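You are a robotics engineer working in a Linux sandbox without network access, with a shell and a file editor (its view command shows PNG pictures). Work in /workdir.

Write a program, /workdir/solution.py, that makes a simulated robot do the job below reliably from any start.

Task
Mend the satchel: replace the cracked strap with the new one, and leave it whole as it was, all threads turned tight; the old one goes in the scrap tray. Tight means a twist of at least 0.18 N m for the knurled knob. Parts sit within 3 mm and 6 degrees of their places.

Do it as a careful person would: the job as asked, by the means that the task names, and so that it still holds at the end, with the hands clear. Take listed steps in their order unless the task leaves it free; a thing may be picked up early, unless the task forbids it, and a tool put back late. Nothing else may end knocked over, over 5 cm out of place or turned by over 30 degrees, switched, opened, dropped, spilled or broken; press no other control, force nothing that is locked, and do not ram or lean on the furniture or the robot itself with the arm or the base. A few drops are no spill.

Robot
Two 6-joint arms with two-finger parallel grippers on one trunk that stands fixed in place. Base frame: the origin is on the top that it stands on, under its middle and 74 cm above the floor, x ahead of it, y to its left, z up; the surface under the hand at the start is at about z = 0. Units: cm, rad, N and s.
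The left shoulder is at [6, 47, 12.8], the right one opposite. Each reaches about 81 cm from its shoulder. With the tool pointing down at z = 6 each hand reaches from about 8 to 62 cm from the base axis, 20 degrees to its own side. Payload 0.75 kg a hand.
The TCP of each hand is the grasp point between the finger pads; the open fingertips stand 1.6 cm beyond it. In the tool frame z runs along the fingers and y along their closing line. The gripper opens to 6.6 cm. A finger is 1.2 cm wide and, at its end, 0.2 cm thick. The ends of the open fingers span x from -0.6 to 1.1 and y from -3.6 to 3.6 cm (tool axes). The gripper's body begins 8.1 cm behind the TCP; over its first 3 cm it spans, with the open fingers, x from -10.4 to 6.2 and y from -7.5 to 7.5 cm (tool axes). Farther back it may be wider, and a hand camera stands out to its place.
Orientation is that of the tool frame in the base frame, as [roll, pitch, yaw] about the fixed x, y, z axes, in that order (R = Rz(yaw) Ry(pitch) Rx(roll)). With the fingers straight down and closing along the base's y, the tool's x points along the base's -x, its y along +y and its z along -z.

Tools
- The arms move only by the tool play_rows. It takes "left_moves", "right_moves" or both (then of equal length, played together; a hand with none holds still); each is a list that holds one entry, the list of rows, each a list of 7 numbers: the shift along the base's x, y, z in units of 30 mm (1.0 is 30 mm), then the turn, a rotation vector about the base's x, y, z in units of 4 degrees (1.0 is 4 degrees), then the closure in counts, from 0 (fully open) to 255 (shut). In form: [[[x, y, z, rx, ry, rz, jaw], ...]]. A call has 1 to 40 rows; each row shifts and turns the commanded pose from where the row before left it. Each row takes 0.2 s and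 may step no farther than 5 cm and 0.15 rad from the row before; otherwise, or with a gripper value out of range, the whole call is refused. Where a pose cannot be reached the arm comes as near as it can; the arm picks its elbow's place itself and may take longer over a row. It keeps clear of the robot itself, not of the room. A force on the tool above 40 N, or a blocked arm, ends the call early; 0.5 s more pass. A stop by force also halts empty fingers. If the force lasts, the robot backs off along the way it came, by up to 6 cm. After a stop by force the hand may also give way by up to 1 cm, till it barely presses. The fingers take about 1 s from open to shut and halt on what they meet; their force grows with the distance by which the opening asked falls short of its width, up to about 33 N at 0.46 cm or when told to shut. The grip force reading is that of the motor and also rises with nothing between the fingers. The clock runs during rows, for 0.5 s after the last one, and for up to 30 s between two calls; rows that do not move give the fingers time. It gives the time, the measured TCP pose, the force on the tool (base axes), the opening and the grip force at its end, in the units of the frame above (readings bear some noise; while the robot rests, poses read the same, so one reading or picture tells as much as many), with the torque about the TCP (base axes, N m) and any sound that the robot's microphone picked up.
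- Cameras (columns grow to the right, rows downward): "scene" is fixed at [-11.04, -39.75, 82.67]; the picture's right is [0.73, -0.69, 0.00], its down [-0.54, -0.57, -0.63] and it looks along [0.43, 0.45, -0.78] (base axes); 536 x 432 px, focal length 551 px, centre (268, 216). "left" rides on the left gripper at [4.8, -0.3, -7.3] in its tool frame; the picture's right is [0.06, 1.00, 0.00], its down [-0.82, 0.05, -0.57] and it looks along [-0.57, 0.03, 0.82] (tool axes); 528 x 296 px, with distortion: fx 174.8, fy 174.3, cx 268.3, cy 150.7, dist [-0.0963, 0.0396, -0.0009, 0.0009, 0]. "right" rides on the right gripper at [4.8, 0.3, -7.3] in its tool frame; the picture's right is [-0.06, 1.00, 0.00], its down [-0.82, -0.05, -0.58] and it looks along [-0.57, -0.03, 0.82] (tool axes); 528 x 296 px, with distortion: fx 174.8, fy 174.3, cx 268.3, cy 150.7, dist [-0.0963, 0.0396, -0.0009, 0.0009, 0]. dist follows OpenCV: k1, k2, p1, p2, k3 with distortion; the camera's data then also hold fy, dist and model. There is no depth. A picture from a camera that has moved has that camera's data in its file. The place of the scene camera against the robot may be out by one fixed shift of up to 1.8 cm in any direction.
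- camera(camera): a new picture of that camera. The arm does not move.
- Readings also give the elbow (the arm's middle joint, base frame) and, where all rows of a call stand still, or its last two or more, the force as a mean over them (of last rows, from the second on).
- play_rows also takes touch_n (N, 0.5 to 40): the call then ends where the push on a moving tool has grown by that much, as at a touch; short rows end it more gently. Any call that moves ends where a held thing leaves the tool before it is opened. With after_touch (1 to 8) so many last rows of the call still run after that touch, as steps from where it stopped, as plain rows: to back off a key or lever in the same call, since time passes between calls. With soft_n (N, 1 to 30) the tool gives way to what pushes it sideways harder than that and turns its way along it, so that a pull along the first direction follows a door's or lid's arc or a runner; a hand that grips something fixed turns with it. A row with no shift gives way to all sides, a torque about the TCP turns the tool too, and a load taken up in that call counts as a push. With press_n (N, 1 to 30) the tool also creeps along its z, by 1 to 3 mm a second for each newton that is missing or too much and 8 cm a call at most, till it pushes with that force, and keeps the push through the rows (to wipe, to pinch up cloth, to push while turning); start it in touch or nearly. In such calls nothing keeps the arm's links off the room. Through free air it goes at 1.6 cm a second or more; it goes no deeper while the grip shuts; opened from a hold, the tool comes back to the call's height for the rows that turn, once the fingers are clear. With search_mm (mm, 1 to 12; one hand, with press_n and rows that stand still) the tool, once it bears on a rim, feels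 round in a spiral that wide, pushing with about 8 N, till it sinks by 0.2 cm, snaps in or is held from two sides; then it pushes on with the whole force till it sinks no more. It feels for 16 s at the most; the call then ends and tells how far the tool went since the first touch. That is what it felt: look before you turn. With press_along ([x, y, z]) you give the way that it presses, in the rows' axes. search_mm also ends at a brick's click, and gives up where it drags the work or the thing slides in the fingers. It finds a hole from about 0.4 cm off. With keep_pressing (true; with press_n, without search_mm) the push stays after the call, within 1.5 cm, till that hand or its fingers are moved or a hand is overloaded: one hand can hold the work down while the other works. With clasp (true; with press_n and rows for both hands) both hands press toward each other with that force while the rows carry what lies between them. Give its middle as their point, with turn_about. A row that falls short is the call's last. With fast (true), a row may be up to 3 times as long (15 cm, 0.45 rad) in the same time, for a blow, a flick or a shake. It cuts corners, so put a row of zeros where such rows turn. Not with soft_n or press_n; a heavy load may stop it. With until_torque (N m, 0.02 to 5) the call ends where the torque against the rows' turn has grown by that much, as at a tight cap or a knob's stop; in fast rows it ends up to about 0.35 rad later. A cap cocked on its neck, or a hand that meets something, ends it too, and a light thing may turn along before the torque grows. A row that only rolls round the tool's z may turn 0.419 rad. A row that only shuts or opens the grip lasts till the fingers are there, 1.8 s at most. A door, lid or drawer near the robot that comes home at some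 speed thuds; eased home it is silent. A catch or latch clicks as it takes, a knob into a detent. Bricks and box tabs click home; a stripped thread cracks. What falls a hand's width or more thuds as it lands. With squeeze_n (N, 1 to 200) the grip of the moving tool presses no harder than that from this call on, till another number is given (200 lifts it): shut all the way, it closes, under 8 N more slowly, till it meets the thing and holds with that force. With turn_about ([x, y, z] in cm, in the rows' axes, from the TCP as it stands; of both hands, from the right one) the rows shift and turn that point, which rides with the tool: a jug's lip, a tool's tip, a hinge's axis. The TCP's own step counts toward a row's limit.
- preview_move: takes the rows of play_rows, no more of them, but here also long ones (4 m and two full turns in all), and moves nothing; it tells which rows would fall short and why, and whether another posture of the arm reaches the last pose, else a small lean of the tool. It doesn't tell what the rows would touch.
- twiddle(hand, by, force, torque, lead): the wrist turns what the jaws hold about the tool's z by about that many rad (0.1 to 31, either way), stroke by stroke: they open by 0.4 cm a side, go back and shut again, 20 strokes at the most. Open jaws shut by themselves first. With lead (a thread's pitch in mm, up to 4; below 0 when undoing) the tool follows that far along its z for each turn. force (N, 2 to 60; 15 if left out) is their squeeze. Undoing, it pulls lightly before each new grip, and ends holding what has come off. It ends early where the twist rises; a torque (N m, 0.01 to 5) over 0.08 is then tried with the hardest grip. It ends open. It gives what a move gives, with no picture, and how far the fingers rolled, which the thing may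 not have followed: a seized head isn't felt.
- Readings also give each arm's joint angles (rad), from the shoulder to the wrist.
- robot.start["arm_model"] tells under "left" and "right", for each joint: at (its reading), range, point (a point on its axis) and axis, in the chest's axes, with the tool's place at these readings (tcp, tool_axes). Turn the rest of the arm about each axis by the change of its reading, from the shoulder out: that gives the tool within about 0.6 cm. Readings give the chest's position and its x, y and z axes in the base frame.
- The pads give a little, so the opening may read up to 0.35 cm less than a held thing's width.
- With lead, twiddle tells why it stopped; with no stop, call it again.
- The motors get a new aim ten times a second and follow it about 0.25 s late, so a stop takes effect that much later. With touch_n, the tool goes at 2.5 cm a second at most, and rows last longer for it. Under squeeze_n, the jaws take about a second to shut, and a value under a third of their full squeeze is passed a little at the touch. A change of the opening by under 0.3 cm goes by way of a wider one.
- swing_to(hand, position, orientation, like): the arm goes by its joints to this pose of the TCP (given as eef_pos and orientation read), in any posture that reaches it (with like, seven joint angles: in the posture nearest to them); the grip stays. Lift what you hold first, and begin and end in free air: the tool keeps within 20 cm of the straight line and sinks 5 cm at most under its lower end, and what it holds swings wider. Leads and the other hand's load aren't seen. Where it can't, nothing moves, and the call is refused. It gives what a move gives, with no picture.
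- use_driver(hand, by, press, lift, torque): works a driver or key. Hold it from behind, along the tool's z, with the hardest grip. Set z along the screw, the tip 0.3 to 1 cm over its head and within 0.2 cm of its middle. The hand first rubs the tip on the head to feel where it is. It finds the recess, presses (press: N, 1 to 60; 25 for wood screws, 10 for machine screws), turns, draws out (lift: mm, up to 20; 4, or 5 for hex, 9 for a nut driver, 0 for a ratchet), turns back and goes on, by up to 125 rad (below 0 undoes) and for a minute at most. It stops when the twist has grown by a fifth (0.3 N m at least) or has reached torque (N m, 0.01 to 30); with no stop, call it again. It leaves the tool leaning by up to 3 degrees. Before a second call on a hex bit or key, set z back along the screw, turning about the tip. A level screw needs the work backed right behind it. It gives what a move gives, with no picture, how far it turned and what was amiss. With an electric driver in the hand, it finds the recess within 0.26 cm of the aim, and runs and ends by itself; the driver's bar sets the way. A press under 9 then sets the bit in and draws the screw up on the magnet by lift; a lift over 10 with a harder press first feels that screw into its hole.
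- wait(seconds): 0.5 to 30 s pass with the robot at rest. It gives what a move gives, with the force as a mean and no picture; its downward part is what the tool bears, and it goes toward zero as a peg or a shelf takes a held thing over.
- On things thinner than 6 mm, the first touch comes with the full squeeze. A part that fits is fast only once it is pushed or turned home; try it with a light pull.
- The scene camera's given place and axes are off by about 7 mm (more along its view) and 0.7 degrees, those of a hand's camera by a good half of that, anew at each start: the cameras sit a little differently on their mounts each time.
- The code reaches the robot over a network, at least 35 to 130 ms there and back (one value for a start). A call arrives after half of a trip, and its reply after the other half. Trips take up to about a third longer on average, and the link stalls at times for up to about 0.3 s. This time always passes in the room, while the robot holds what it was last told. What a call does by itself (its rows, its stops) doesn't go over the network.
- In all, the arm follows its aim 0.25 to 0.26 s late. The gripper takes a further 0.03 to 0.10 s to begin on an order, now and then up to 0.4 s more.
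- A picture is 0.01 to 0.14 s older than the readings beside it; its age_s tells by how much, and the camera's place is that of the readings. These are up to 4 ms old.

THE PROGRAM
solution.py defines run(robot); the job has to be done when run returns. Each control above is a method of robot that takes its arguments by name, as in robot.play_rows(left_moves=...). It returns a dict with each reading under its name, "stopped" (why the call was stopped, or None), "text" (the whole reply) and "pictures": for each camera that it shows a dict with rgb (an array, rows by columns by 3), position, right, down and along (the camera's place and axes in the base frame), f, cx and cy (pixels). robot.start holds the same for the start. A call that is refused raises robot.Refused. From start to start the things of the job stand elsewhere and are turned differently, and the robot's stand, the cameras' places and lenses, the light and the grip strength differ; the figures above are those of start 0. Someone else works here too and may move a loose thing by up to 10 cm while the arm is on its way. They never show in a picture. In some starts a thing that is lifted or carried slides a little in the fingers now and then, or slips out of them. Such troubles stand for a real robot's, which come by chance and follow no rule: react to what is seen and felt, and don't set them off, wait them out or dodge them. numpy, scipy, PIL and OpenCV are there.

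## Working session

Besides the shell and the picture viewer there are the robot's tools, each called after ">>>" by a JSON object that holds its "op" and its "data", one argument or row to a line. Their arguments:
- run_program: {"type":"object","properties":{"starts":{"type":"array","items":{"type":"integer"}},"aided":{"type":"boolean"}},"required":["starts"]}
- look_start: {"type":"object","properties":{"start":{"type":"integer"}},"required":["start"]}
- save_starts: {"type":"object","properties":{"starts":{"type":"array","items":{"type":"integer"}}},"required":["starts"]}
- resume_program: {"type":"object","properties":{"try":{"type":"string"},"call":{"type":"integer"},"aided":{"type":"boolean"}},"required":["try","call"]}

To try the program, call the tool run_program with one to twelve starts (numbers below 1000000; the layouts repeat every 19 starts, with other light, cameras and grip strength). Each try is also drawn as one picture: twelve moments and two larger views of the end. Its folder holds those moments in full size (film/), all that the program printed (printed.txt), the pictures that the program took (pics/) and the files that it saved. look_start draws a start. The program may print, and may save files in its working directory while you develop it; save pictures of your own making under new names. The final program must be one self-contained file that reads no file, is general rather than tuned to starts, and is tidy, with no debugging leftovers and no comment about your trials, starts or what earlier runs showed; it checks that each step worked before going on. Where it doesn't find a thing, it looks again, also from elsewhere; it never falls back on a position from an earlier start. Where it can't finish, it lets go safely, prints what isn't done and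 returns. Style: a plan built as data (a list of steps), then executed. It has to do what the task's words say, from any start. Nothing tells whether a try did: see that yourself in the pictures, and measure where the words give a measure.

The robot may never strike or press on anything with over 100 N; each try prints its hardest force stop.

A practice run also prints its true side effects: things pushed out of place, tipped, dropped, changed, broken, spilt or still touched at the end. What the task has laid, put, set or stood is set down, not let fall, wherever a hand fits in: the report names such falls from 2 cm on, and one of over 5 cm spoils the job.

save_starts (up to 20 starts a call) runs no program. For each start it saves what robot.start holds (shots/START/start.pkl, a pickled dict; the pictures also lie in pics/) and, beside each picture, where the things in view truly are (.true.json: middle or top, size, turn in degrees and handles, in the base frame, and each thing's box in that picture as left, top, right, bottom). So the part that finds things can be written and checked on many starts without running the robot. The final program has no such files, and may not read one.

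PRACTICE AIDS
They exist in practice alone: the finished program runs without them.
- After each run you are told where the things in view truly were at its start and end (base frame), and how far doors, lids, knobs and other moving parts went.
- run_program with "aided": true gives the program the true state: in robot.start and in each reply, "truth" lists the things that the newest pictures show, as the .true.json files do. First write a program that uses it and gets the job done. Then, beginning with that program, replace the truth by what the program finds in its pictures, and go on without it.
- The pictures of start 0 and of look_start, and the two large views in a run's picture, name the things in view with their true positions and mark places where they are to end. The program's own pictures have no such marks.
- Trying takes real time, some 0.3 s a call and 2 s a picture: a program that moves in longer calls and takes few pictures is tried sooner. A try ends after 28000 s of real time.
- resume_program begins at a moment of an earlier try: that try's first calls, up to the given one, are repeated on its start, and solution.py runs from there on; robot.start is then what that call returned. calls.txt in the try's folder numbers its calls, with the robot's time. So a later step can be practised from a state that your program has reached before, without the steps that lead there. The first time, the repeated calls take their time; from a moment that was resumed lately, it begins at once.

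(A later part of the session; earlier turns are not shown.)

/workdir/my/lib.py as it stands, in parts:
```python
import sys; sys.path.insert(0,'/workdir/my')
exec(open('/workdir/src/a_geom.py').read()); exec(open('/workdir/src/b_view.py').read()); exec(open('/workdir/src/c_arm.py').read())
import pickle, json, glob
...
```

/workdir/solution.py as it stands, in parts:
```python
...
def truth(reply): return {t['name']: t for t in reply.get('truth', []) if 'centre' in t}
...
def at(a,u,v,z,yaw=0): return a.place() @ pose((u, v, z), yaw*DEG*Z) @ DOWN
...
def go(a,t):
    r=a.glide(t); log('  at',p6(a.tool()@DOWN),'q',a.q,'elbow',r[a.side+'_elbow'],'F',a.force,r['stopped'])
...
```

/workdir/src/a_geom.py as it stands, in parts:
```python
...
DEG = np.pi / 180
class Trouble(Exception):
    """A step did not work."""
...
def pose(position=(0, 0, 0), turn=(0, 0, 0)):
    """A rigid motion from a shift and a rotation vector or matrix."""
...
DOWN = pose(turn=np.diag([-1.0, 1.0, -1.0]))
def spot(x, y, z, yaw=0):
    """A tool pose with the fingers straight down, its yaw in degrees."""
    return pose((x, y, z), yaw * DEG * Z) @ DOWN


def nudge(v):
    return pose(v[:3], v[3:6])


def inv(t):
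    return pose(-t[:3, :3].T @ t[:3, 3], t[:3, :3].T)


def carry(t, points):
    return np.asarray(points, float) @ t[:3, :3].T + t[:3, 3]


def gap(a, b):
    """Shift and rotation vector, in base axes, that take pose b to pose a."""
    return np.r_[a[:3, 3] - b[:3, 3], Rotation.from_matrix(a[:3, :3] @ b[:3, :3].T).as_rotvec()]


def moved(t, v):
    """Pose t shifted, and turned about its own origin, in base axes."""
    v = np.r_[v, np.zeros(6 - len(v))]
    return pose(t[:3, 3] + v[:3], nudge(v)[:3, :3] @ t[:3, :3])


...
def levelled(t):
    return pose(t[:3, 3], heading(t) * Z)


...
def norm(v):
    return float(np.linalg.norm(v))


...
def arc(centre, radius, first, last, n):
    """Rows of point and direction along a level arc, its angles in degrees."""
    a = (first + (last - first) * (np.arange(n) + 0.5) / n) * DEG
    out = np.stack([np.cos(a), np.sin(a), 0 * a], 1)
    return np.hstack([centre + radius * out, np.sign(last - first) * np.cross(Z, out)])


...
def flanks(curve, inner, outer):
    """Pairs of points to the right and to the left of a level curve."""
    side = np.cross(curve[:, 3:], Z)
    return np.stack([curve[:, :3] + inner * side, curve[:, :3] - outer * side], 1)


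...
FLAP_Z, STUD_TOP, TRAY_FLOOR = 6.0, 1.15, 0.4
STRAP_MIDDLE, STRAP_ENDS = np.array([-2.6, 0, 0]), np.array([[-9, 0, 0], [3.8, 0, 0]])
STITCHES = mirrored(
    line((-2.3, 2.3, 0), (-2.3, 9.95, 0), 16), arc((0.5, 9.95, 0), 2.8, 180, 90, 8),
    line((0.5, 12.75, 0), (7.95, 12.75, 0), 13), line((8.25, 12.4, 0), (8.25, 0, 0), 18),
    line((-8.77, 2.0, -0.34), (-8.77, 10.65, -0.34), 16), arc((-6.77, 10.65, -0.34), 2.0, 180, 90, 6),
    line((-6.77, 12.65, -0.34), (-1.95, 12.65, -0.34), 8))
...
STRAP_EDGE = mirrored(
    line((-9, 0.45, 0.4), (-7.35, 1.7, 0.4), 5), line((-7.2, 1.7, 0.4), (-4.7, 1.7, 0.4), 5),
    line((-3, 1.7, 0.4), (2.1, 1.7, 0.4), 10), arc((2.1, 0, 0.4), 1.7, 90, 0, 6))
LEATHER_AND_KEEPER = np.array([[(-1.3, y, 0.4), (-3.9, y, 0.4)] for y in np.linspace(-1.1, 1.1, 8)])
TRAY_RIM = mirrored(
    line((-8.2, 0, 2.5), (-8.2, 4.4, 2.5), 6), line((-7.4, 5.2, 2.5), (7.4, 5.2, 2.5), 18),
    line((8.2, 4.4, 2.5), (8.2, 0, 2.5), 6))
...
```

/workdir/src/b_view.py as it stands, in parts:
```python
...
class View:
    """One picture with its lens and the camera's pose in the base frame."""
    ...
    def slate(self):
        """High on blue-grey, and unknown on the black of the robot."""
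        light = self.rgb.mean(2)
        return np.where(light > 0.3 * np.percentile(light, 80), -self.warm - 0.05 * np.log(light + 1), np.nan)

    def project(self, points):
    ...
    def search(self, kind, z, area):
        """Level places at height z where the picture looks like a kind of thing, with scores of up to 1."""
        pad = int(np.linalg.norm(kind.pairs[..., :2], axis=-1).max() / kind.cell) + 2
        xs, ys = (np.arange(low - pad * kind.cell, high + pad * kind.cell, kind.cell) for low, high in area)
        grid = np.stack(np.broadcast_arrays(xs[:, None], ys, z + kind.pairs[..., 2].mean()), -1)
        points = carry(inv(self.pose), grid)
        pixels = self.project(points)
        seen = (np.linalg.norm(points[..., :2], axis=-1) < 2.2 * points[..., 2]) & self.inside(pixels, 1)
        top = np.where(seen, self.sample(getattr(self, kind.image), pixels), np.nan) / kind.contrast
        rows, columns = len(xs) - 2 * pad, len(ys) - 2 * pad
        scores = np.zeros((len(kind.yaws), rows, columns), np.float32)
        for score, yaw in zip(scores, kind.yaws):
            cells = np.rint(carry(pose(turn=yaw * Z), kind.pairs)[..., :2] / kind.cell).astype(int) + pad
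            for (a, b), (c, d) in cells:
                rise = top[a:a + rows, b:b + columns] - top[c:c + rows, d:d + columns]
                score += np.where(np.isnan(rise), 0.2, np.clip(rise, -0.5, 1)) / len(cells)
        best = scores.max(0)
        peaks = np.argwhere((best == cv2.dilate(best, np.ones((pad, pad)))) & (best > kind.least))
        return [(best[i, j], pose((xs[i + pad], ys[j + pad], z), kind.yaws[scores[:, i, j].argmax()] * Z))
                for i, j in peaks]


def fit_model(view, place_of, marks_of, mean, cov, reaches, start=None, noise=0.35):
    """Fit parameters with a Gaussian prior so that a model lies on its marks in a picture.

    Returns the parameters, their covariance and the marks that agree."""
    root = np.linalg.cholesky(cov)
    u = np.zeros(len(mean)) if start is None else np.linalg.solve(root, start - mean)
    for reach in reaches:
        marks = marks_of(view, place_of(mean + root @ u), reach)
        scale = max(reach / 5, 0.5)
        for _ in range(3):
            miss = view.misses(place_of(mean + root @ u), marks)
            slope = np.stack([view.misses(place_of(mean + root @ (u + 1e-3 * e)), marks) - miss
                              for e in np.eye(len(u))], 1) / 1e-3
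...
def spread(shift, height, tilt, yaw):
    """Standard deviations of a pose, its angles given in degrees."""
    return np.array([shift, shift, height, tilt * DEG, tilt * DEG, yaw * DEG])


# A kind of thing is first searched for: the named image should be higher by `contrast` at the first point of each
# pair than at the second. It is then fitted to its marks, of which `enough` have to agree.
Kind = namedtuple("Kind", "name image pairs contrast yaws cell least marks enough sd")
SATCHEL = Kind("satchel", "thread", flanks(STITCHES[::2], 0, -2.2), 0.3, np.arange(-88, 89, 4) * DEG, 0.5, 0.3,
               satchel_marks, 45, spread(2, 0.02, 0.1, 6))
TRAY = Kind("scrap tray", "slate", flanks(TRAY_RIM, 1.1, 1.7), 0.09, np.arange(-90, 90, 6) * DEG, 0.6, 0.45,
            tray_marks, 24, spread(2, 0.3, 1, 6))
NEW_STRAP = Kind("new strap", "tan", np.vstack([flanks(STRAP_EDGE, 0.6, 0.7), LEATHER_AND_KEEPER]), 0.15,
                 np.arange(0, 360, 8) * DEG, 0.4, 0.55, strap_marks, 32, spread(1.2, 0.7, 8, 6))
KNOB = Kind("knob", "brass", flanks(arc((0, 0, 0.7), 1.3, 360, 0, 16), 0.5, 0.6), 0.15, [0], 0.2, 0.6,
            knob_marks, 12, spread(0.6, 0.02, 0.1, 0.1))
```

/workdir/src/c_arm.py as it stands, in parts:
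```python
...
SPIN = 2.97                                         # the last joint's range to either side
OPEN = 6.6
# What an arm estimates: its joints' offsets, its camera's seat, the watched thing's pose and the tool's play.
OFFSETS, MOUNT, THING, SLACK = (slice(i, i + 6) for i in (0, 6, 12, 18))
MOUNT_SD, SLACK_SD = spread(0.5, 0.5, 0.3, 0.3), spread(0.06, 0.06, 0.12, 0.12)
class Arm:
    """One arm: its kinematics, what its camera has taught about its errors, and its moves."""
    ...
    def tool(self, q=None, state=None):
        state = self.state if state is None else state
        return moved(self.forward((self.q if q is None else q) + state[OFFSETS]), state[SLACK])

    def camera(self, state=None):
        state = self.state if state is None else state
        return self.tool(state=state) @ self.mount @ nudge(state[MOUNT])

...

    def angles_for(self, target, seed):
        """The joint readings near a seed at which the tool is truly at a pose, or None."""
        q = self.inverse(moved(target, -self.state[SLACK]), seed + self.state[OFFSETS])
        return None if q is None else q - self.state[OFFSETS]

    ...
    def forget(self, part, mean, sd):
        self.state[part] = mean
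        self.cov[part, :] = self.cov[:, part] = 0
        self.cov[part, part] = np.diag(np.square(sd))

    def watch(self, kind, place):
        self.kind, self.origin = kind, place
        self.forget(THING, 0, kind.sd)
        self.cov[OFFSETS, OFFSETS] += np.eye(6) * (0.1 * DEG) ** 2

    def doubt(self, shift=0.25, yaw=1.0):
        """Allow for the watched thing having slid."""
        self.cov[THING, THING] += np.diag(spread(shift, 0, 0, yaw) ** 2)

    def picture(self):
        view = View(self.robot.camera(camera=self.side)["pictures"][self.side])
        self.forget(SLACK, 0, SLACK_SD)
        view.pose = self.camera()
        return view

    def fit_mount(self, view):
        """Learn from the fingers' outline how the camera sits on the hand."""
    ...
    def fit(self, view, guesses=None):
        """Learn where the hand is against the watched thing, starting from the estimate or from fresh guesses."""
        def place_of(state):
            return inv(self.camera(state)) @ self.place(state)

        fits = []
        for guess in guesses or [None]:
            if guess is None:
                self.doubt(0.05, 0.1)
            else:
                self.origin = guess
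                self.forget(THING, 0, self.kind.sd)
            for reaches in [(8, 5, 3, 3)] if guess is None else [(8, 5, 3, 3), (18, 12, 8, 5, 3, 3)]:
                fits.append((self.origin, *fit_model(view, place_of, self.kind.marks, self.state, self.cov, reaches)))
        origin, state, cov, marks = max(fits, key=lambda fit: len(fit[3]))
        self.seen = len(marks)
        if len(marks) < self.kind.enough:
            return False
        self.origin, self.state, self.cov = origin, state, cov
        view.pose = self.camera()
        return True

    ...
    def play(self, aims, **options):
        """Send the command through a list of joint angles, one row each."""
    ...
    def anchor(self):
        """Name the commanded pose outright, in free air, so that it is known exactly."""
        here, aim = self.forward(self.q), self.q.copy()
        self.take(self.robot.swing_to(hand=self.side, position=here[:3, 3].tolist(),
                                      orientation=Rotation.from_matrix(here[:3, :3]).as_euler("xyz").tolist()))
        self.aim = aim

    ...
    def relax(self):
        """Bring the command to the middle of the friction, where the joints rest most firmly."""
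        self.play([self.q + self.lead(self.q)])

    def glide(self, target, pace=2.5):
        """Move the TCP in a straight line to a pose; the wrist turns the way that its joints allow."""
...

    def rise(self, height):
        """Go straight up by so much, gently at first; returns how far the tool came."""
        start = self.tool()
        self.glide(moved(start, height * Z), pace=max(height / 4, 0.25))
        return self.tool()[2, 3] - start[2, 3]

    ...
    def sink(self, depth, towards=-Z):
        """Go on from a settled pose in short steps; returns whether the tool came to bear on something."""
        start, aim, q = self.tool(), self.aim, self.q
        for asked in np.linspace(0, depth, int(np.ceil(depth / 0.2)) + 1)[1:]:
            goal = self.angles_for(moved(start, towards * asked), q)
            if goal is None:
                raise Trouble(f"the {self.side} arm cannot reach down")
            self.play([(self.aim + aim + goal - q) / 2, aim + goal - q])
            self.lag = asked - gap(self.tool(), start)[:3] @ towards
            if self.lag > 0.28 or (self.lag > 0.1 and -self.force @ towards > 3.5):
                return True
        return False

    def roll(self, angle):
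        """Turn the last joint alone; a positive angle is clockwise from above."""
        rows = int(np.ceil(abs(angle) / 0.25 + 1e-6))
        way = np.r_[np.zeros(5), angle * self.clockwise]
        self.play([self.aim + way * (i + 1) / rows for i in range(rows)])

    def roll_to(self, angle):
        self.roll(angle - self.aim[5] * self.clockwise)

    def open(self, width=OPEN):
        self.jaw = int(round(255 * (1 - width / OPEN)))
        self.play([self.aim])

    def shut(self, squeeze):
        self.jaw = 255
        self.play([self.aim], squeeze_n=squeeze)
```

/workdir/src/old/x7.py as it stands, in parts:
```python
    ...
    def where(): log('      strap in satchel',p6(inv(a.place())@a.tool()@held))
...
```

```bash
cd /workdir/src && python - <<'EOF'
import re
b=open('b_view.py').read()
b=b.replace('''        return np.where(light > 0.3 * np.percentile(light, 80), -self.warm - 0.05 * np.log(light + 1), np.nan)
''','''        lit = light > 0.3 * np.percentile(light, 80)
        return np.where(lit, -self.warm - 0.05 * np.log(light + 1), np.nan).astype(np.float32)
''')
b=b.replace('''        return [(best[i, j], pose((xs[i + pad], ys[j + pad], z), kind.yaws[scores[:, i, j].argmax()] * Z))
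                for i, j in peaks]
''','''        return [(best[i, j], pose((xs[i + pad], ys[j + pad], z), kind.yaws[scores[:, i, j].argmax()] * Z))
                for i, j in peaks]

    def candidates(self, kind, heights, area):
        """The places found at several heights, the best first."""
        hits = [hit for z in heights for hit in self.search(kind, z, area)]
        return [place for _, place in sorted(hits, key=lambda hit: -hit[0])]

    def locate(self, kind, guess, sd, enough=None):
        """The pose near a guess at which a thing's marks agree, or None."""
        base = inv(self.pose) @ guess
        fits = [fit_model(self, lambda v: base @ nudge(v), kind.marks, np.zeros(6), np.diag(sd ** 2), reaches)
                for reaches in ((5, 3, 3, 2), (14, 8, 5, 3, 3, 2))]
        v, _, marks = max(fits, key=lambda fit: len(fit[2]))
        return guess @ nudge(v) if len(marks) >= (enough or kind.enough) else None
''')
open('b_view.py','w').write(b)
c=open('c_arm.py').read()
c=c.replace('''    def angles_for(self''','''    def at(self, u, v, z):
        """The tool's pose, fingers down, at a point of the watched thing."""
        return self.place() @ spot(u, v, z)

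    def angles_for(self''')
c=c.replace('''        self.seen = len(marks)
''','')
c=c.replace('''            self.lag = asked - gap(self.tool(), start)[:3] @ towards
            if self.lag > 0.28 or (self.lag > 0.1 and -self.force @ towards > 3.5):''','''            lag = asked - gap(self.tool(), start)[:3] @ towards
            if lag > 0.28 or (lag > 0.1 and -self.force @ towards > 3.5):''')
c=c.replace('''    # moves
''','''    def look(self, afresh=False):
        """Take a picture and find the watched thing in it, where it was or, failing that, nearby."""
        view, kind, place = self.picture(), self.kind, self.place()
        if not afresh and self.fit(view):
            return view
        x, y, z = place[:3, 3]
        guesses = [place, *view.candidates(kind, [z], ((x - 7, x + 7), (y - 7, y + 7)))[:1]]
        if self.fit(view, [guess @ twin for guess in guesses for twin in kind.twins]):
            return view
        raise Trouble(f"the {kind.name} is not where it was")

    def holds(self, width):
        return self.jaw == 255 and abs(self.width - width) < 0.35

    # moves
''')
c=c.replace('''    def rise(self, height):''','''    def travel(self, target):
        """Go to a pose by way of a height that clears all things on the table."""
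        here = self.tool()
        if norm(gap(target, here)[:2]) > 4 or norm(gap(target, here)[3:]) > 0.3:
            for via in (here, target):
                if via[2, 3] < CLEAR - 0.5:
                    self.glide(moved(via, (CLEAR - via[2, 3]) * Z))
        self.glide(target)

    def rise(self, height):''')
c=c.replace('''OPEN = 6.6
''','''OPEN = 6.6
CLEAR = 11.5                                        # the TCP's height for crossing the table
''')
open('c_arm.py','w').write(c)
b=open('b_view.py').read()
i=b.index('# A kind of thing is first')
b=b[:i]+'''# A kind of thing is first searched for: the named image should be higher by `contrast` at the first point of each
# pair than at the second. It is then fitted to its marks, of which `enough` have to agree; `twins` are the poses
# that the search may take for its true one.
Kind = namedtuple("Kind", "name image pairs contrast yaws cell least marks enough sd twins", defaults=[[np.eye(4)]])
SATCHEL = Kind("satchel", "thread", flanks(STITCHES[::2], 0, -2.2), 0.3, np.arange(-88, 89, 4) * DEG, 0.5, 0.3,
               satchel_marks, 35, spread(2, 0.02, 0.1, 6))
TRAY = Kind("scrap tray", "slate", flanks(TRAY_RIM, 1.1, 1.7), 0.09, np.arange(-90, 90, 6) * DEG, 0.6, 0.45,
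            tray_marks, 24, spread(2, 0.3, 1, 6))
NEW_STRAP = Kind("new strap", "tan", np.vstack([flanks(STRAP_EDGE, 0.6, 0.7), LEATHER_AND_KEEPER]), 0.15,
                 np.arange(0, 360, 8) * DEG, 0.4, 0.55, strap_marks, 28, spread(1.2, 0.7, 8, 6),
                 [np.eye(4), pose(2 * STRAP_MIDDLE, np.pi * Z)])
KNOB = Kind("knob", "brass", flanks(arc((0, 0, 0.7), 1.3, 360, 0, 16), 0.5, 0.6), 0.15, [0], 0.2, 0.6,
            knob_marks, 12, spread(0.6, 0.02, 0.1, 0.1))
'''
open('b_view.py','w').write(b)
EOF
cat > d_job.py <<'EOF'


# ---------------------------------------------------------------- the job

KNOB_WIDTH, STRAP_WIDTH = 2.5, 3.6                  # what the grip reads on them
KNOB_TIGHT, KNOB_FREE = 0.4, 1.04                   # its underside over the flap, screwed home and just off its thread
GRIP_HEIGHT, KEEPER = 1.8, -3.55                    # the TCP over a thing's underside, and along a strap
STROKE = 2.95                                       # the wrist's travel to either side
LEAD = 0.1 * 2 * STROKE / (2 * np.pi)               # how far one stroke takes the knob
ASIDE = (2.5, -6)                                   # a free spot on the flap
FIRM, HARDEST = 20, 200
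SNUG, TIGHT, ENOUGH = 0.1, 0.3, 0.22                # N m beyond the idle twist
STRAP_PLAY = np.array([0.3, 0.1, 0.3, 2 * DEG, 4 * DEG, 2 * DEG])
KNOB_PLAY = np.array([0.15, 0.03, 0.05, 1e-3, 1e-3, 1e-3])
TABLE = ((10, 50), (-44, 44))
PARKS = {"right": [spot(33, -31, 20), spot(28, -26, 16), spot(30, -12, 18, -45)],
         "left": [spot(33, 31, 20), spot(28, 26, 16), spot(30, 12, 18, 45)]}
SATCHEL_VIEWS = {"right": [spot(22, -8, 22), spot(30, -14, 22), spot(30, -4, 24)],
                 "left": [spot(22, 8, 22), spot(30, 14, 22), spot(30, 4, 24)]}
TRAY_VIEWS = [spot(24, 22, 21), spot(30, 10, 21, 90), spot(36, 24, 22), spot(30, 30, 22, -45)]
STRAP_VIEWS = [spot(25, -28, 19), spot(30, -18, 20, -90), spot(22, -8, 22), spot(36, -30, 19), spot(18, -22, 19, -45)]


def find(arm, kind, known, viewpoints, heights, looks):
    """Find a thing, where it was last seen or else from one viewpoint after another, and look at it ever closer."""
    def guesses():
        if known is not None:
            yield known
        for viewpoint in viewpoints:
            arm.travel(viewpoint)
            yield from arm.picture().candidates(kind, heights, TABLE)[:2]

    for guess in guesses():
        try:
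            arm.watch(kind, guess)
            for i, look in enumerate(looks):
                arm.travel(levelled(arm.place()) @ spot(*look))
                arm.look(afresh=i < 2)
            return
        except Trouble:
            continue
    raise Trouble(f"the {kind.name} is not to be found")


def grasp(arm, target, width, name):
    """Come down on a pose and shut the fingers on what is there."""
    towards = target[:3, 2]
    arm.glide(moved(target, -1.6 * towards))
    arm.settle(moved(target, -0.8 * towards), towards=towards)
    arm.sink(0.8, towards)
    arm.relax()
    arm.shut(FIRM)
    if not arm.holds(width):
        raise Trouble(f"the fingers missed the {name}")


def set_down(arm, target, width):
    """Lower what is held until it rests at about a pose of the tool, and let go."""
    arm.glide(moved(target, 0.8 * Z))
    if not arm.sink(2.5):
        raise Trouble("nothing bears the load")
    arm.relax()
    arm.open(width + 1.2)
    arm.rise(3)


class Job:
    """The steps of the job, and what is known about its things."""

    def __init__(self, robot):
        self.right, self.left = Arm(robot, "right"), Arm(robot, "left")
        self.satchel = self.tray = self.knob = self.held = None
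        self.knob_height, self.idle_twists = KNOB_TIGHT, []

    def find_satchel(self, arm, heights=(12, 6)):
        find(arm, SATCHEL, self.satchel, SATCHEL_VIEWS[arm.side], [FLAP_Z], [(-2, 0, z) for z in heights])
        self.satchel = arm.place()

    def ready_hands(self):
        for arm in (self.right, self.left):
            arm.anchor()
            for park in PARKS[arm.side]:
                arm.glide(park)
                if arm.fit_mount(arm.picture()):
                    break
            else:
                raise Trouble(f"the {arm.side} camera does not show its fingers")

    def grip_on_stud(self, wound, squeeze):
        """Look, come down round the knob on its stud, wind the wrist up and shut the fingers."""
        arm = self.right
        arm.glide(arm.at(0, 0, self.knob_height + GRIP_HEIGHT + 0.4))
        arm.doubt()
        arm.look()
        arm.settle(arm.at(0, 0, self.knob_height + GRIP_HEIGHT))
        arm.relax()
        arm.roll_to(wound)
        arm.shut(squeeze)
        if not arm.holds(KNOB_WIDTH):
            raise Trouble("the knob is not on its stud")

    def approach_stud(self):
        arm = self.right
        self.find_satchel(arm)
        arm.open(4.0)
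        arm.glide(arm.at(0, 0, 4.5))
        arm.look()

    def unscrew_knob(self):
        arm = self.right
        arm.anchor()
        self.approach_stud()
        for _ in range(14):
            self.grip_on_stud(STROKE, HARDEST if self.knob_height == KNOB_TIGHT else FIRM)
            arm.roll_to(-STROKE)
            self.knob_height = min(self.knob_height + LEAD, KNOB_FREE)
            if self.knob_height == KNOB_FREE:
                if arm.rise(0.45) > 0.25:
                    arm.rise(0.8)
                    self.held = inv(spot(0, 0, GRIP_HEIGHT))
                    return
                arm.relax()
            arm.open(4.0)
        raise Trouble("the knob does not come off")

    def set_knob_aside(self):
        arm = self.right
        arm.glide(arm.at(0, 0, GRIP_HEIGHT + 2))
        arm.glide(arm.at(*ASIDE, GRIP_HEIGHT + 2))
        set_down(arm, arm.at(*ASIDE, GRIP_HEIGHT), KNOB_WIDTH)
        self.knob = arm.look().locate(KNOB, arm.place() @ pose((*ASIDE, 0)), KNOB.sd)
        if self.knob is None:
            raise Trouble("the knob is not where it was set down")
        self.satchel = arm.place()
        arm.travel(PARKS["right"][0])

    def find_tray(self):
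        arm = self.left
        arm.anchor()
        find(arm, TRAY, self.tray, TRAY_VIEWS, [-1], [(-3, 0, 12)])
        self.tray = arm.place()

    def take_old_strap(self):
        arm = self.left
        self.find_satchel(arm)
        arm.open(5.0)
        arm.glide(arm.at(KEEPER, 0, 3.6))
        arm.look()
        grasp(arm, arm.at(KEEPER, 0, GRIP_HEIGHT), STRAP_WIDTH, "cracked strap")
        arm.rise(1.6)

    def scrap_old_strap(self):
        arm = self.left
        find(arm, TRAY, self.tray, TRAY_VIEWS, [-1], [(-6, 0, CLEAR)])
        target = arm.at(KEEPER - STRAP_MIDDLE[0], 0, TRAY_FLOOR + GRIP_HEIGHT)
        arm.glide(moved(target, 4 * Z))
        set_down(arm, target, STRAP_WIDTH)
        arm.glide(arm.at(-3, 0, 12))
        arm.look()
        arm.travel(PARKS["left"][0])

    def take_new_strap(self):
        arm = self.right
        arm.anchor()
        arm.open()
        find(arm, NEW_STRAP, None, STRAP_VIEWS, [0.5], [(-2, 0, 11.5), (-2, 0, 8)])
        arm.open(4.4)
        arm.glide(arm.at(KEEPER, 0, 4.5))
        arm.look()
        grasp(arm, arm.at(KEEPER, 0, GRIP_HEIGHT), STRAP_WIDTH, "new strap")
        u, _, z = (inv(arm.place()) @ arm.tool())[:3, 3]
        self.held = inv(spot(u, 0, z))
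        arm.rise(1.5)

    def measure_held(self, view, kind, play, enough=None):
        arm = self.right
        place = view.locate(kind, arm.tool() @ self.held, play, enough)
        if place is None:
            raise Trouble(f"the {kind.name} has moved in the fingers")
        self.held = inv(arm.tool()) @ place

    def over_stud(self, height):
        """The tool's pose that holds its load so high over its place."""
        return self.right.place() @ pose(height * Z) @ inv(self.held)

    def held_height(self):
        return (inv(self.right.place()) @ self.right.tool() @ self.held)[2, 3]

    def fit_new_strap(self):
        arm = self.right
        self.find_satchel(arm, heights=[7])
        for _ in range(5):
            arm.glide(self.over_stud(2.2))
            self.measure_held(arm.look(), NEW_STRAP, STRAP_PLAY)
            arm.glide(self.over_stud(1.7))
            self.measure_held(arm.look(), NEW_STRAP, STRAP_PLAY)
            arm.settle(self.over_stud(1.5), within=0.04)
            arm.sink(2.0)
            if self.held_height() < 0.25:
                break
            arm.rise(2.2 - self.held_height())
            arm.doubt()
        else:
            raise Trouble("the new strap does not go over its pegs")
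        arm.relax()
        arm.open(5.0)
        arm.rise(2.5)
        self.check_strap()

    def check_strap(self):
        arm = self.right
        arm.glide(arm.at(-3, 0, 5))
        arm.doubt()
        strap = arm.look().locate(NEW_STRAP, arm.place(), STRAP_PLAY)
        if strap is None or np.abs(carry(inv(arm.place()) @ strap, STRAP_ENDS) - STRAP_ENDS).max() > 0.3:
            raise Trouble("the new strap does not lie in its place")

    def take_knob(self):
        arm = self.right
        arm.open(4.2)
        knob = arm.place() @ pose((*ASIDE, 0))
        for height in (5, 3.5):
            arm.glide(knob @ spot(0, 0, height))
            knob = arm.look().locate(KNOB, knob, KNOB.sd)
            if knob is None:
                raise Trouble("the knob is not where it was set down")
        grasp(arm, knob @ spot(0, 0, GRIP_HEIGHT + 0.1), KNOB_WIDTH, "knob")
        u, _, z = (inv(knob) @ arm.tool())[:3, 3]
        self.held = inv(spot(u, 0, z))
        arm.rise(2)

    def start_knob(self):
        arm = self.right
        for _ in range(5):
            arm.glide(self.over_stud(2))
            arm.doubt()
            self.measure_held(arm.look(), KNOB, KNOB_PLAY, 8)
            arm.settle(self.over_stud(1.5), within=0.04)
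            arm.sink(1.2)
            arm.roll_to(-STROKE)
            arm.roll_to(STROKE)
            if arm.rise(0.45) < 0.25:
                arm.relax()
                arm.open(4.0)
                self.knob_height = KNOB_FREE - LEAD / 2
                return
            arm.rise(0.6)
        raise Trouble("the knob does not take on its thread")

    def turn_by_feel(self):
        """One clockwise stroke in short steps; returns whether the knob came tight."""
        arm, idle = self.right, self.idle_twists
        while arm.aim[5] * arm.clockwise < STROKE - 0.55:
            arm.roll(0.2)
            if len(idle) > 8 and arm.twist - np.median(idle) > SNUG:
                twists = [arm.twist - np.median(idle)]
                while twists[-1] < TIGHT and len(twists) < 10:
                    arm.roll(0.04)
                    twists.append(arm.twist - np.median(idle))
                if np.mean(twists[-2:]) > ENOUGH:
                    return True
            idle.append(arm.twist)
        return False

    def tighten_knob(self):
        arm = self.right
        for _ in range(12):
            self.grip_on_stud(-STROKE, HARDEST)
            tight = self.turn_by_feel()
            arm.open(4.0)
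            self.knob_height = max(self.knob_height - 0.9 * LEAD, KNOB_TIGHT)
            if tight:
                arm.rise(3)
                return
        raise Trouble("the knob does not come tight")

    def check_and_clear(self):
        self.check_strap()
        self.right.travel(PARKS["right"][0])


Step = namedtuple("Step", "what action")
PLAN = [
    Step("ready the hands", Job.ready_hands),
    Step("unscrew the knob", Job.unscrew_knob),
    Step("set the knob aside", Job.set_knob_aside),
    Step("find the scrap tray", Job.find_tray),
    Step("take off the cracked strap", Job.take_old_strap),
    Step("lay the cracked strap in the scrap tray", Job.scrap_old_strap),
    Step("pick up the new strap", Job.take_new_strap),
    Step("fit the new strap", Job.fit_new_strap),
    Step("pick up the knob", Job.take_knob),
    Step("start the knob on its thread", Job.start_knob),
    Step("turn the knob tight", Job.tighten_knob),
    Step("check the work and clear the hands", Job.check_and_clear),
]


def run(robot):
    job = Job(robot)
    for step in PLAN:
        try:
            step.action(job)
        except (Trouble, robot.Refused) as trouble:
            print(f"Could not {step.what}: {trouble}")
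            return
EOF
cat > dev.py <<'EOF'


# ======== development logging
import pickle, builtins, functools, traceback, time
np.set_printoptions(suppress=True, precision=2, linewidth=200)
class G: n = 0; reply = {}; t = 0; depth = 0; truth = {}; marks = []; job = None
def log(*a):
    with open("log.txt", "a") as f: builtins.print('%6.1f' % G.t + ' ' * (1 + G.depth), *a, file=f)
def print(*a): log('PRINT', *a); builtins.print(*a)
def e6(v): return np.r_[v[:3], v[3:] / DEG]
def p6(t): return e6(gap(t, np.eye(4)))
def rel(a): return e6(gap(inv(a.place()) @ a.tool(), DOWN))
def state(a): return f'{a.side[0]} in {a.kind.name[:5] if a.kind else None} {rel(a)} F {a.force} tw {a.twist:.2f} w {a.width}'
def wrapm(cls, name, after):
    f = getattr(cls, name)
    @functools.wraps(f)
    def g(self, *a, **k):
        r = f(self, *a, **k); after(self, r, *a, **k); return r
    setattr(cls, name, g)
def _take(self, r, reply):
    G.reply = reply; G.t = reply['time_s']; G.n += 1
    if reply.get('stopped'): log('STOPPED', reply['stopped'])
    for k, v in reply.items():
        if ('sound' in k or 'heard' in k or 'mic' in k) and v: log('SOUND', k, v)
wrapm(Arm, 'take', _take)
_fit_model = fit_model
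def fit_model(*a, **k):
    r = _fit_model(*a, **k); G.marks.append(len(r[2])); return r
def marks(): m = G.marks; G.marks = []; return m
G.pic = 0
def _picture(self):
    r = self.robot.camera(camera=self.side); G.t = r['time_s']
    view = View(r['pictures'][self.side]); self.forget(SLACK, 0, SLACK_SD); view.pose = self.camera()
    T = {t['name']: t for t in r.get('truth', []) if 'centre' in t}
    G.pic += 1; name = 'p%02d' % G.pic
    pickle.dump(dict(pic=r['pictures'][self.side], cam=self.camera(), tool=self.tool(), place=self.place(), kind=self.kind and self.kind.name, truth=T, width=self.width, side=self.side, held=G.job.held), open(name + '.pkl', 'wb'))
    cv2.imwrite(name + '.png', r['pictures'][self.side]['rgb'][..., ::-1])
    news = []
    for n, t in T.items():
        now = (t['centre'], t['yaw'], t['tilt'])
        if G.truth.get(n) != now and any(k in n for k in ('knob', 'strap', 'satchel', 'tray')): news.append(f'{n.split()[0][:4] if "rest" not in n else "rest"} {now}')
        G.truth[n] = now
    log('PIC', name, *news)
    return view
Arm.picture = _picture
wrapm(Arm, 'fit', lambda a, r, *x, **k: log('fit', r, marks(), 'place', p6(a.place()), state(a)))
wrapm(Arm, 'fit_mount', lambda a, r, *x: log('mount', r, marks(), e6(a.state[MOUNT])))
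wrapm(View, 'locate', lambda v, r, kind, guess, *x, **k: log('locate', kind.name, marks(), None if r is None else p6(inv(guess) @ r)))
wrapm(View, 'search', lambda v, r, kind, z, area: log('search', kind.name, z, [(round(float(s), 2), *[round(float(x), 1) for x in p6(p)[[0, 1, 5]]]) for s, p in sorted(r, key=lambda h: -h[0])[:3]]))
_settle = Arm.settle
def settle(self, target, *a, **k):
    n = G.n; _settle(self, target, *a, **k); log('settle', G.n - n, 'miss', e6(gap(self.tool(), target)))
Arm.settle = settle
_sink = Arm.sink
def sink(self, *a, **k):
    G.trace = []; z = self.tool()[2, 3]; play = self.play
    def traced(*x, **y): play(*x, **y); G.trace.append((round(float(z - self.tool()[2, 3]), 2), float(self.force[2])))
    self.play = traced
    try: r = _sink(self, *a, **k)
    finally: del self.play
    log('sink', r, G.trace, state(self)); return r
Arm.sink = sink
wrapm(Arm, 'rise', lambda a, r, h: log('rise', round(h, 2), round(r, 2), state(a)))
wrapm(Arm, 'shut', lambda a, r, s: log('shut', s, state(a), G.reply[a.side + '_grip_force']))
wrapm(Arm, 'roll_to', lambda a, r, s: log('roll_to', s, state(a)))
_feel = Job.turn_by_feel
def turn_by_feel(self):
    a = self.right; roll = a.roll; tr = []
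    def traced(x): roll(x); tr.append(('' if x > 0.1 else '.') + str(int(round(a.twist * 100))))
    a.roll = traced
    try: r = _feel(self)
    finally: del a.roll
    log('feel', r, ' '.join(tr), state(a)); return r
Job.turn_by_feel = turn_by_feel
wrapm(Job, '__init__', lambda j, r, robot: setattr(G, 'job', j))
def _step(step):
    def action(job):
        log('=====', step.what, 'call', G.n + G.pic)
        try: return step.action(job)
        except Trouble as e: log('TROUBLE', e); raise
        except Exception: log(traceback.format_exc()); raise
    return step._replace(action=action)
PLAN = [_step(s) for s in PLAN]
EOF
cat > build.sh <<'EOF'
cd /workdir/src; cat a_geom.py b_view.py c_arm.py d_job.py "$@" > ../solution.py; python -m py_compile ../solution.py
EOF
sh build.sh dev.py; wc -l ../solution.py
```

```text
1030 ../solution.py
```

>>> {"op": "run_program", "data": {
  "starts": [14],
  "aided": true
}}

```text
start 14: the program crashed; ended at 4 s after 3 calls; force stops 0; side effects: none; picture: runs/022_start14/film.png
truly, at the start (base frame, cm): leather satchel middle [24.2, -0.8, 3.6], turned -75.0 degrees; new strap middle [36.5, -32.4, 0.6], turned -76.0 degrees; knurled knob middle [21.3, -1.6, 7.2], turned -75.0 degrees; cracked strap middle [18.8, -2.3, 6.6], turned -75.0 degrees; scrap tray top [43.4, 27.5, 0.4], turned -75.0 degrees; scrap tray middle [43.4, 27.5, 1.3], turned -75.0 degrees; strap rest middle [38.2, -25.5, 0.9], turned -85.0 degrees; leaflet middle [60.7, -5.4, 13.3], turned -84.0 degrees
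truly, at the end (base frame, cm): leather satchel middle [24.2, -0.8, 3.6], turned -75.0 degrees; new strap middle [36.5, -32.4, 0.6], turned -76.0 degrees; knurled knob middle [21.3, -1.6, 7.2], turned -75.0 degrees; cracked strap middle [18.8, -2.3, 6.6], turned -75.0 degrees; scrap tray top [43.4, 27.5, 0.4], turned -75.0 degrees; strap rest middle [38.2, -25.5, 0.9], turned -85.0 degrees; scrap tray middle [43.4, 27.5, 1.3], turned -75.0 degrees; leaflet middle [60.7, -5.4, 13.3], turned -84.0 degrees
Traceback (most recent call last):
  File "solution.py", line 944, in run
    step.action(job)
    ~~~~~~~~~~~^^^^^
  File "solution.py", line 1026, in action
    try: return step.action(job)
                ~~~~~~~~~~~^^^^^
  File "solution.py", line 725, in ready_hands
    if arm.fit_mount(arm.picture()):
                     ~~~~~~~~~~~^^
  File "solution.py", line 979, in _picture
    r = self.robot.camera(camera=self.side); G.t = r['time_s']
                                                   ~^^^^^^^^^^
KeyError: 'time_s'
```

```bash
cd /workdir/src && sed -i "s/; G.t = r\['time_s'\]$//" dev.py && sh build.sh dev.py
```

```text
(no output)
```

>>> {"op": "run_program", "data": {
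  "starts": [14],
  "aided": true
}}

```text
start 14: the program ran to its end; ended at 396 s after 216 calls; force stops 0; side effects: none; picture: runs/023_start14/film.png
truly, at the start (base frame, cm): leather satchel middle [24.2, -0.8, 3.6], turned -75.0 degrees; new strap middle [36.5, -32.4, 0.6], turned -76.0 degrees; knurled knob middle [21.3, -1.6, 7.2], turned -75.0 degrees; cracked strap middle [18.8, -2.3, 6.6], turned -75.0 degrees; scrap tray top [43.4, 27.5, 0.4], turned -75.0 degrees; scrap tray middle [43.4, 27.5, 1.3], turned -75.0 degrees; strap rest middle [38.2, -25.5, 0.9], turned -85.0 degrees; leaflet middle [60.7, -5.4, 13.3], turned -84.0 degrees
truly, at the end (base frame, cm): leather satchel middle [25.4, 1.5, 3.6], turned -73.0 degrees; new strap middle [20.1, -0.1, 6.6], turned -73.0 degrees; knurled knob middle [22.6, 0.6, 7.8], turned -116.0 degrees; cracked strap middle [43.4, 27.7, 1.0], turned -74.0 degrees; scrap tray top [43.4, 27.5, 0.4], turned -75.0 degrees; scrap tray middle [43.4, 27.5, 1.3], turned -75.0 degrees; strap rest middle [38.2, -25.5, 0.9], turned -85.0 degrees; leaflet middle [60.7, -5.4, 13.3], turned -84.0 degrees; leaflet middle [39.9, 70.5, 13.3], turned -90.0 degrees
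Could not start the knob on its thread: stopped in row 10 (right hand): the held thing left the tool; the commanded pose is now the measured one
```

```bash
cd /workdir && cut -c1-230 runs/023_start14/log.txt | grep -v "roll_to" | awk 'NR<22 || NR>44'
```

```text
   0.0  ===== ready the hands call 2
   4.0  PIC p01 leat ([24.2, -0.8, 3.6], -75.0, 0) new ([36.5, -32.4, 0.6], -76.0, 0) knur ([21.3, -1.6, 7.2], -75.0, 0) crac ([18.8, -2.3, 6.6], -75.0, 0) rest ([38.2, -25.5, 0.9], -85.0, 0) scra ([43.4, 27.5, 1.3], -75.0, 0)
   4.0  mount True [62, 62, 62] [-0.22  0.25  0.2  -0.05 -0.26 -0.41]
   7.8  PIC p02
   7.8  mount True [62, 62, 62] [ 0.25 -0.32  0.39  0.44  0.01 -0.4 ]
   7.8  ===== unscrew the knob call 8
  12.8  PIC p03
  12.8  search satchel 6.0 [(0.65, 21.5, 0.0, 16.0), (0.37, 11.5, -3.0, 16.0), (0.36, 18.5, 12.5, 12.0)]
  14.8  PIC p04
  14.8  search satchel 6.0 [(0.65, 21.5, -0.5, 16.0)]
  14.8  fit True [85, 85, 85, 85] place [20.43 -1.28  6.    0.   -0.   15.84] r in satch [-1.32  0.51 11.78 -1.34  2.38  0.25] F [-1.4 -4.8 -1.8] tw -0.05 w 6.6
  16.7  PIC p05
  16.7  search satchel 5.999823268509761 [(0.6, 20.4, -1.3, 16.0)]
  16.7  fit True [87, 88, 88, 88] place [20.41 -1.28  6.   -0.    0.01 15.85] r in satch [-2.   -0.01  6.04  0.07  0.01  0.1 ] F [1.3 3.7 0.1] tw 0.04 w 6.6
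  19.5  PIC p06
  19.5  fit True [74] place [20.43 -1.3   6.   -0.    0.01 15.87] r in satch [-0.03 -0.11  4.44 -0.11  0.05 -0.07] F [-0.8 -3.1 -0.9] tw -0.02 w 4.0
  20.8  PIC p07
  20.8  fit True [77] place [20.42 -1.32  6.    0.    0.01 15.97] r in satch [ 0.04  0.    2.64 -0.03 -0.02 -0.07] F [-0.7  1.2  1. ] tw 0.01 w 4.0
  24.9  settle 2 miss [ 0.03 -0.01  0.04  0.05 -0.04  0.04]
  29.1  shut 200 r in satch [   0.02   -0.03    2.25    0.01   -0.05 -112.18] F [ 0.2  0.5 -0.2] tw -0.01 w 2.5 33.1
  49.3  PIC p08 knur ([21.3, -1.6, 7.3], -98.0, 0) crac ([18.8, -2.2, 6.6], -75.0, 0)
 218.9  rise 0.45 1.35 r in satch [   1.1     0.9     4.33    1.5     1.27 -136.1 ] F [-0.3 -4.5 -1.6] tw 0.03 w 2.5
 220.7  rise 0.8 1.19 r in satch [   1.52    1.28    5.52    1.88    1.6  -136.18] F [-1.2 -2.5 -1.4] tw -0.05 w 2.5
 220.7  ===== set the knob aside call 93
 241.3  sink True [(0.18, -0.6), (0.25, -0.1), (0.31, 0.4), (0.41, -0.5)] r in satch [ 3.15 -5.63  2.43  0.6  -0.56 -0.23] F [ 0.7  1.4 -0.5] tw -0.01 w 2.5
 245.0  rise 3 2.76 r in satch [ 4.04 -5.06  5.3   0.83 -0.65 -0.48] F [ 0.2  0.2 -2.1] tw -0.04 w 3.7
 245.0  PIC p14 leat ([25.2, 0.3, 3.6], -74.0, 0) knur ([27.2, -4.9, 6.8], -108.0, 0) crac ([19.8, -1.2, 6.6], -74.0, 0)
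 245.0  fit False [33] place [21.13 -0.63  6.    0.01  0.02 16.59] r in satch [ 4.06 -5.05  5.31  0.89 -0.61 -0.48] F [ 0.2  0.2 -2.1] tw -0.04 w 3.7
 245.0  search satchel 5.9962594776531875 [(0.35, 21.6, -0.6, 16.0)]
 245.0  fit True [34, 34, 35, 35] place [21.52 -0.35  5.99  0.    0.02 16.36] r in satch [ 3.68 -5.19  5.35  0.91 -0.62 -0.27] F [ 0.2  0.2 -2.1] tw -0.04 w 3.7
 245.0  locate knob [20, 20] [ 0.91  0.41  0.01  0.01 -0.01  0.  ]
 249.9  ===== find the scrap tray call 106
 253.1  PIC p15
 253.1  search scrap tray -1 [(0.9, 44.8, 28.6, 18.0)]
 256.7  PIC p16
 256.7  search scrap tray -1.0 [(0.67, 43.8, 27.6, 18.0)]
 256.7  fit True [48, 52, 52, 52] place [43.2  27.71 -0.91  0.28 -0.25 18.92] l in scrap [-1.28  0.41 10.99 -0.34  1.52 -0.77] F [-1.9  0.3  0.6] tw 0.00 w 6.6
 256.7  ===== take off the cracked strap call 111
 263.6  PIC p17
 263.6  search satchel 5.9923200117994115 [(0.53, 22.5, -0.9, 20.0)]
 263.6  fit True [101, 101, 101, 101] place [21.84 -0.61  5.99  0.01  0.01 19.41] l in satch [-2.61  0.83 13.21 -0.99  0.86 -3.25] F [-1.7  3.6 -1.5] tw 0.00 w 6.6
 265.6  PIC p18
 265.6  search satchel 5.98875676022587 [(0.68, 21.8, -0.6, 20.0)]
 265.6  fit True [99, 99, 99, 99] place [21.81 -0.61  5.99  0.02 -0.01 19.42] l in satch [-1.99  0.01  6.06  0.07  0.24 -0.18] F [-0.1  0.   1.1] tw -0.02 w 6.6
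 268.2  PIC p19
 268.2  fit True [103] place [21.85 -0.54  5.99  0.01 -0.   18.56] l in satch [-3.58 -0.15  3.65  0.3  -0.17  0.09] F [-0.2 -1.6  1.5] tw -0.02 w 5.0
 275.5  settle 3 miss [-0.01 -0.03 -0.03 -0.22 -0.25 -0.02]
 279.5  sink False [(0.32, -0.2), (0.55, 0.1), (0.59, -0.2), (0.75, 0.8)] l in satch [-3.71 -0.05  1.82  0.11  0.13  0.02] F [-0.3 -0.5  0.8] tw -0.00 w 5.0
 281.5  shut 20 l in satch [-3.65  0.04  1.81  0.37 -0.01  0.01] F [-0.8  2.   0.2] tw 0.00 w 3.6 19.4
 283.5  rise 1.6 1.45 l in satch [-3.66  0.13  3.26  0.7  -0.03  0.04] F [ 0.7  0.3 -2.6] tw 0.00 w 3.6
 283.5  ===== lay the cracked strap in the scrap tray call 130
 290.9  PIC p20 crac ([38.9, 26.4, 9.3], -74.0, 0)
 290.9  search scrap tray -0.9124819678262874 []
 290.9  fit True [28, 28] place [42.73 27.7  -0.12 -0.24 -0.23 18.03] l in scrap [-5.67  0.03 10.56  0.48  0.41  1.  ] F [ 0.1 -0.7  0.4] tw 0.01 w 3.6
 299.0  sink True [(0.29, 1.5), (0.48, 0.6), (0.69, 0.7), (0.74, 7.0), (0.76, 10.3)] l in scrap [-0.99 -0.04  2.35  0.05  0.05  0.24] F [-1.   1.1 10.3] tw 0.00 w 3.6
 302.8  rise 3 3.01 l in scrap [-0.98 -0.13  5.38  0.05  0.14  0.22] F [ 1.3 -1.2 -1.1] tw -0.03 w 4.8
 304.6  PIC p21 crac ([43.4, 27.7, 1.0], -74.0, 0)
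 304.6  fit True [52] place [42.93 27.53 -0.09 -0.32 -0.24 16.49] l in scrap [-3.1   0.2  11.94  0.09 -0.08  0.09] F [ 0.5  0.2 -1.2] tw -0.02 w 4.8
 306.9  ===== pick up the new strap call 147
 310.7  PIC p22
 310.7  search new strap 0.5 [(0.91, 38.0, -31.6, 8.0), (0.7, 29.6, -10.4, 16.0)]
 313.3  PIC p23
 313.3  search new strap 0.5 [(0.9, 38.2, -31.8, 16.0), (0.66, 31.0, -33.4, -168.0)]
 313.3  fit True [51, 51, 35, 38, 52, 51, 38, 38] place [ 38.3  -31.55   0.01   1.49  -1.25  14.62] r in new s [-2.06  0.49 12.05 -1.5   1.29 -6.91] F [-1.3 -0.8 -0.4] tw -0.05 w 6.6
 315.1  PIC p24
 315.1  search new strap 0.007636644419315164 [(0.86, 38.5, -31.8, 16.0)]
 315.1  fit True [44, 46, 40, 37, 45, 43, 39, 39] place [ 38.27 -31.55   0.04  -0.96  -1.44  14.47] r in new s [-1.81 -0.2   8.04  1.13  1.27 -0.08] F [0.1 0.4 0.9] tw -0.04 w 6.6
 318.5  PIC p25
 318.5  fit True [50] place [ 38.27 -31.54   0.03   0.88  -1.04  14.46] r in new s [-3.55  0.16  4.56 -1.86 -0.44  0.15] F [ 1.1 -0.2  1. ] tw 0.00 w 4.35
 327.8  settle 4 miss [-0.04  0.05  0.06 -0.05  0.02 -0.01]
 331.8  sink False [(0.23, 1.7), (0.5, 0.3), (0.66, 1.1), (0.82, 0.8)] r in new s [-3.6   0.05  1.84 -0.06  0.02 -0.04] F [ 0.3 -0.3  0.8] tw 0.01 w 4.35
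 333.9  shut 20 r in new s [-3.67  0.06  1.85 -0.03  0.2  -0.26] F [1.4 0.4 0.6] tw 0.01 w 3.6 18.9
 335.9  rise 1.5 1.45 r in new s [-3.71  0.02  3.3  -0.17  0.32 -0.11] F [ 0.8  0.3 -2.6] tw -0.02 w 3.6
 335.9  ===== fit the new strap call 170
 343.0  PIC p26 new ([21.7, -1.3, 11.6], -71.0, 1)
 343.0  search satchel 5.986980171897057 [(0.45, 21.8, -0.1, 16.0)]
 343.0  fit True [58, 58, 58, 58] place [21.5  -0.3   5.99  0.   -0.04 16.65] r in satch [-1.85 -0.62  6.8   0.05  0.15  2.89] F [-1.3 -3.1 -2. ] tw 0.06 w 3.6
 344.6  PIC p27 new ([19.8, -1.3, 8.9], -74.0, 1)
 344.6  fit True [97] place [21.49 -0.29  5.99  0.   -0.01 16.69] r in satch [-3.72 -0.    4.04  0.01 -0.12  0.21] F [-0.1  1.   1.4] tw 0.02 w 3.6
 344.6  locate new strap [54, 54] [-0.   -0.01  0.04 -0.9  -0.04  0.13]
 345.9  PIC p28 new ([19.8, -1.3, 8.3], -74.0, 1)
 345.9  fit True [92] place [21.49 -0.3   5.99  0.   -0.01 16.69] r in satch [-3.7  -0.02  3.5   0.57  0.06  0.05] F [ 0.9  4.8 -0.5] tw -0.01 w 3.6
 345.9  locate new strap [54, 54] [ 0.   -0.    0.   -0.56  0.01  0.01]
 350.1  settle 2 miss [ 0.01 -0.   -0.05 -0.21 -0.03  0.  ]
 360.0  sink True [(0.31, 0.1), (0.43, 0.2), (0.69, 0.8), (0.89, 0.4), (1.14, 0.6), (1.23, 1.6), (1.41, 0.5), (1.45, 2.8), (1.55, 3.2), (1.56, 10.9)] r in satch [-3.68  0.03  1.69  1.58 -0.08 -0.28] F [ 0.1 -0.1 10.9] tw -0.03 w 3
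 363.8  rise 2.5 2.42 r in satch [-3.8  -0.17  4.14  1.08  0.14 -0.23] F [-0.2 -0.7 -1.6] tw 0.01 w 5.0
 365.0  PIC p29 new ([19.8, -1.2, 6.6], -74.0, 0)
 365.0  fit True [95] place [21.51 -0.29  5.99  0.   -0.01 16.68] r in satch [-3.04 -0.12  4.92 -0.1   0.08 -0.3 ] F [-1.2 -2.8 -1.2] tw -0.01 w 5.0
 365.0  locate new strap [54, 54] [-0.02  0.02 -0.04 -0.42 -1.38 -0.27]
 365.0  ===== pick up the knob call 194
 368.4  PIC p30
 368.4  fit True [52] place [21.49 -0.34  5.99  0.01 -0.   16.27] r in satch [ 2.58 -6.01  5.02  0.2   0.14 -0.06] F [1.2 4.7 0.3] tw 0.01 w 4.2
 368.4  locate knob [25, 26] [ 0.85  0.35 -0.01  0.    0.    0.  ]
 369.8  PIC p31
 369.8  fit True [38] place [21.49 -0.35  5.99  0.01 -0.   16.19] r in satch [ 3.32 -5.7   3.41 -0.19 -0.11  0.37] F [-1.6 -2.7 -1. ] tw -0.07 w 4.2
 369.8  locate knob [21, 20] [-0.   -0.02 -0.01  0.   -0.   -0.  ]
 375.1  settle 2 miss [-0.03 -0.02 -0.02  0.03 -0.11 -0.08]
 379.2  sink False [(0.21, 0.6), (0.32, 1.6), (0.55, 1.2), (0.78, 1.8)] r in satch [ 3.33 -5.66  1.89  0.   -0.12  0.4 ] F [0.6 1.5 1.8] tw 0.04 w 4.2
 381.4  shut 20 r in satch [ 3.4  -5.66  1.86  0.   -0.38  0.46] F [1.2 1.9 2.8] tw 0.04 w 2.5 20.1
 383.3  rise 2 1.81 r in satch [ 3.29 -5.82  3.68 -0.1  -0.31  0.41] F [-0.5  0.7 -2.4] tw -0.03 w 2.5
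 383.3  ===== start the knob on its thread call 209
 384.9  PIC p32 knur ([22.3, -0.7, 8.6], -108.0, 1)
 384.9  fit True [69] place [21.46 -0.35  5.99  0.01 -0.   16.2 ] r in satch [-0.23 -0.14  3.75 -0.45  0.11 -0.07] F [-1.1 -3.6 -0.8] tw 0.05 w 2.5
 384.9  locate knob [9, 9] [ 0.01 -0.05  0.02  0.    0.   -0.  ]
 391.1  settle 3 miss [ 0.03  0.01 -0.07 -0.25  0.17 -0.08]
 394.0  sink True [(0.14, 1.4), (0.32, 4.9), (0.32, 9.0)] r in satch [-0.05  0.06  2.96 -0.21  0.28 -0.08] F [-0.1 -1.7  9. ] tw 0.00 w 2.5
 396.4  STOPPED stopped in row 10 (right hand): the held thing left the tool; the commanded pose is now the measured one
 396.4  TROUBLE stopped in row 10 (right hand): the held thing left the tool; the commanded pose is now the measured one
 396.4  PRINT Could not start the knob on its thread: stopped in row 10 (right hand): the held thing left the tool; the commanded pose is now the measured one
```

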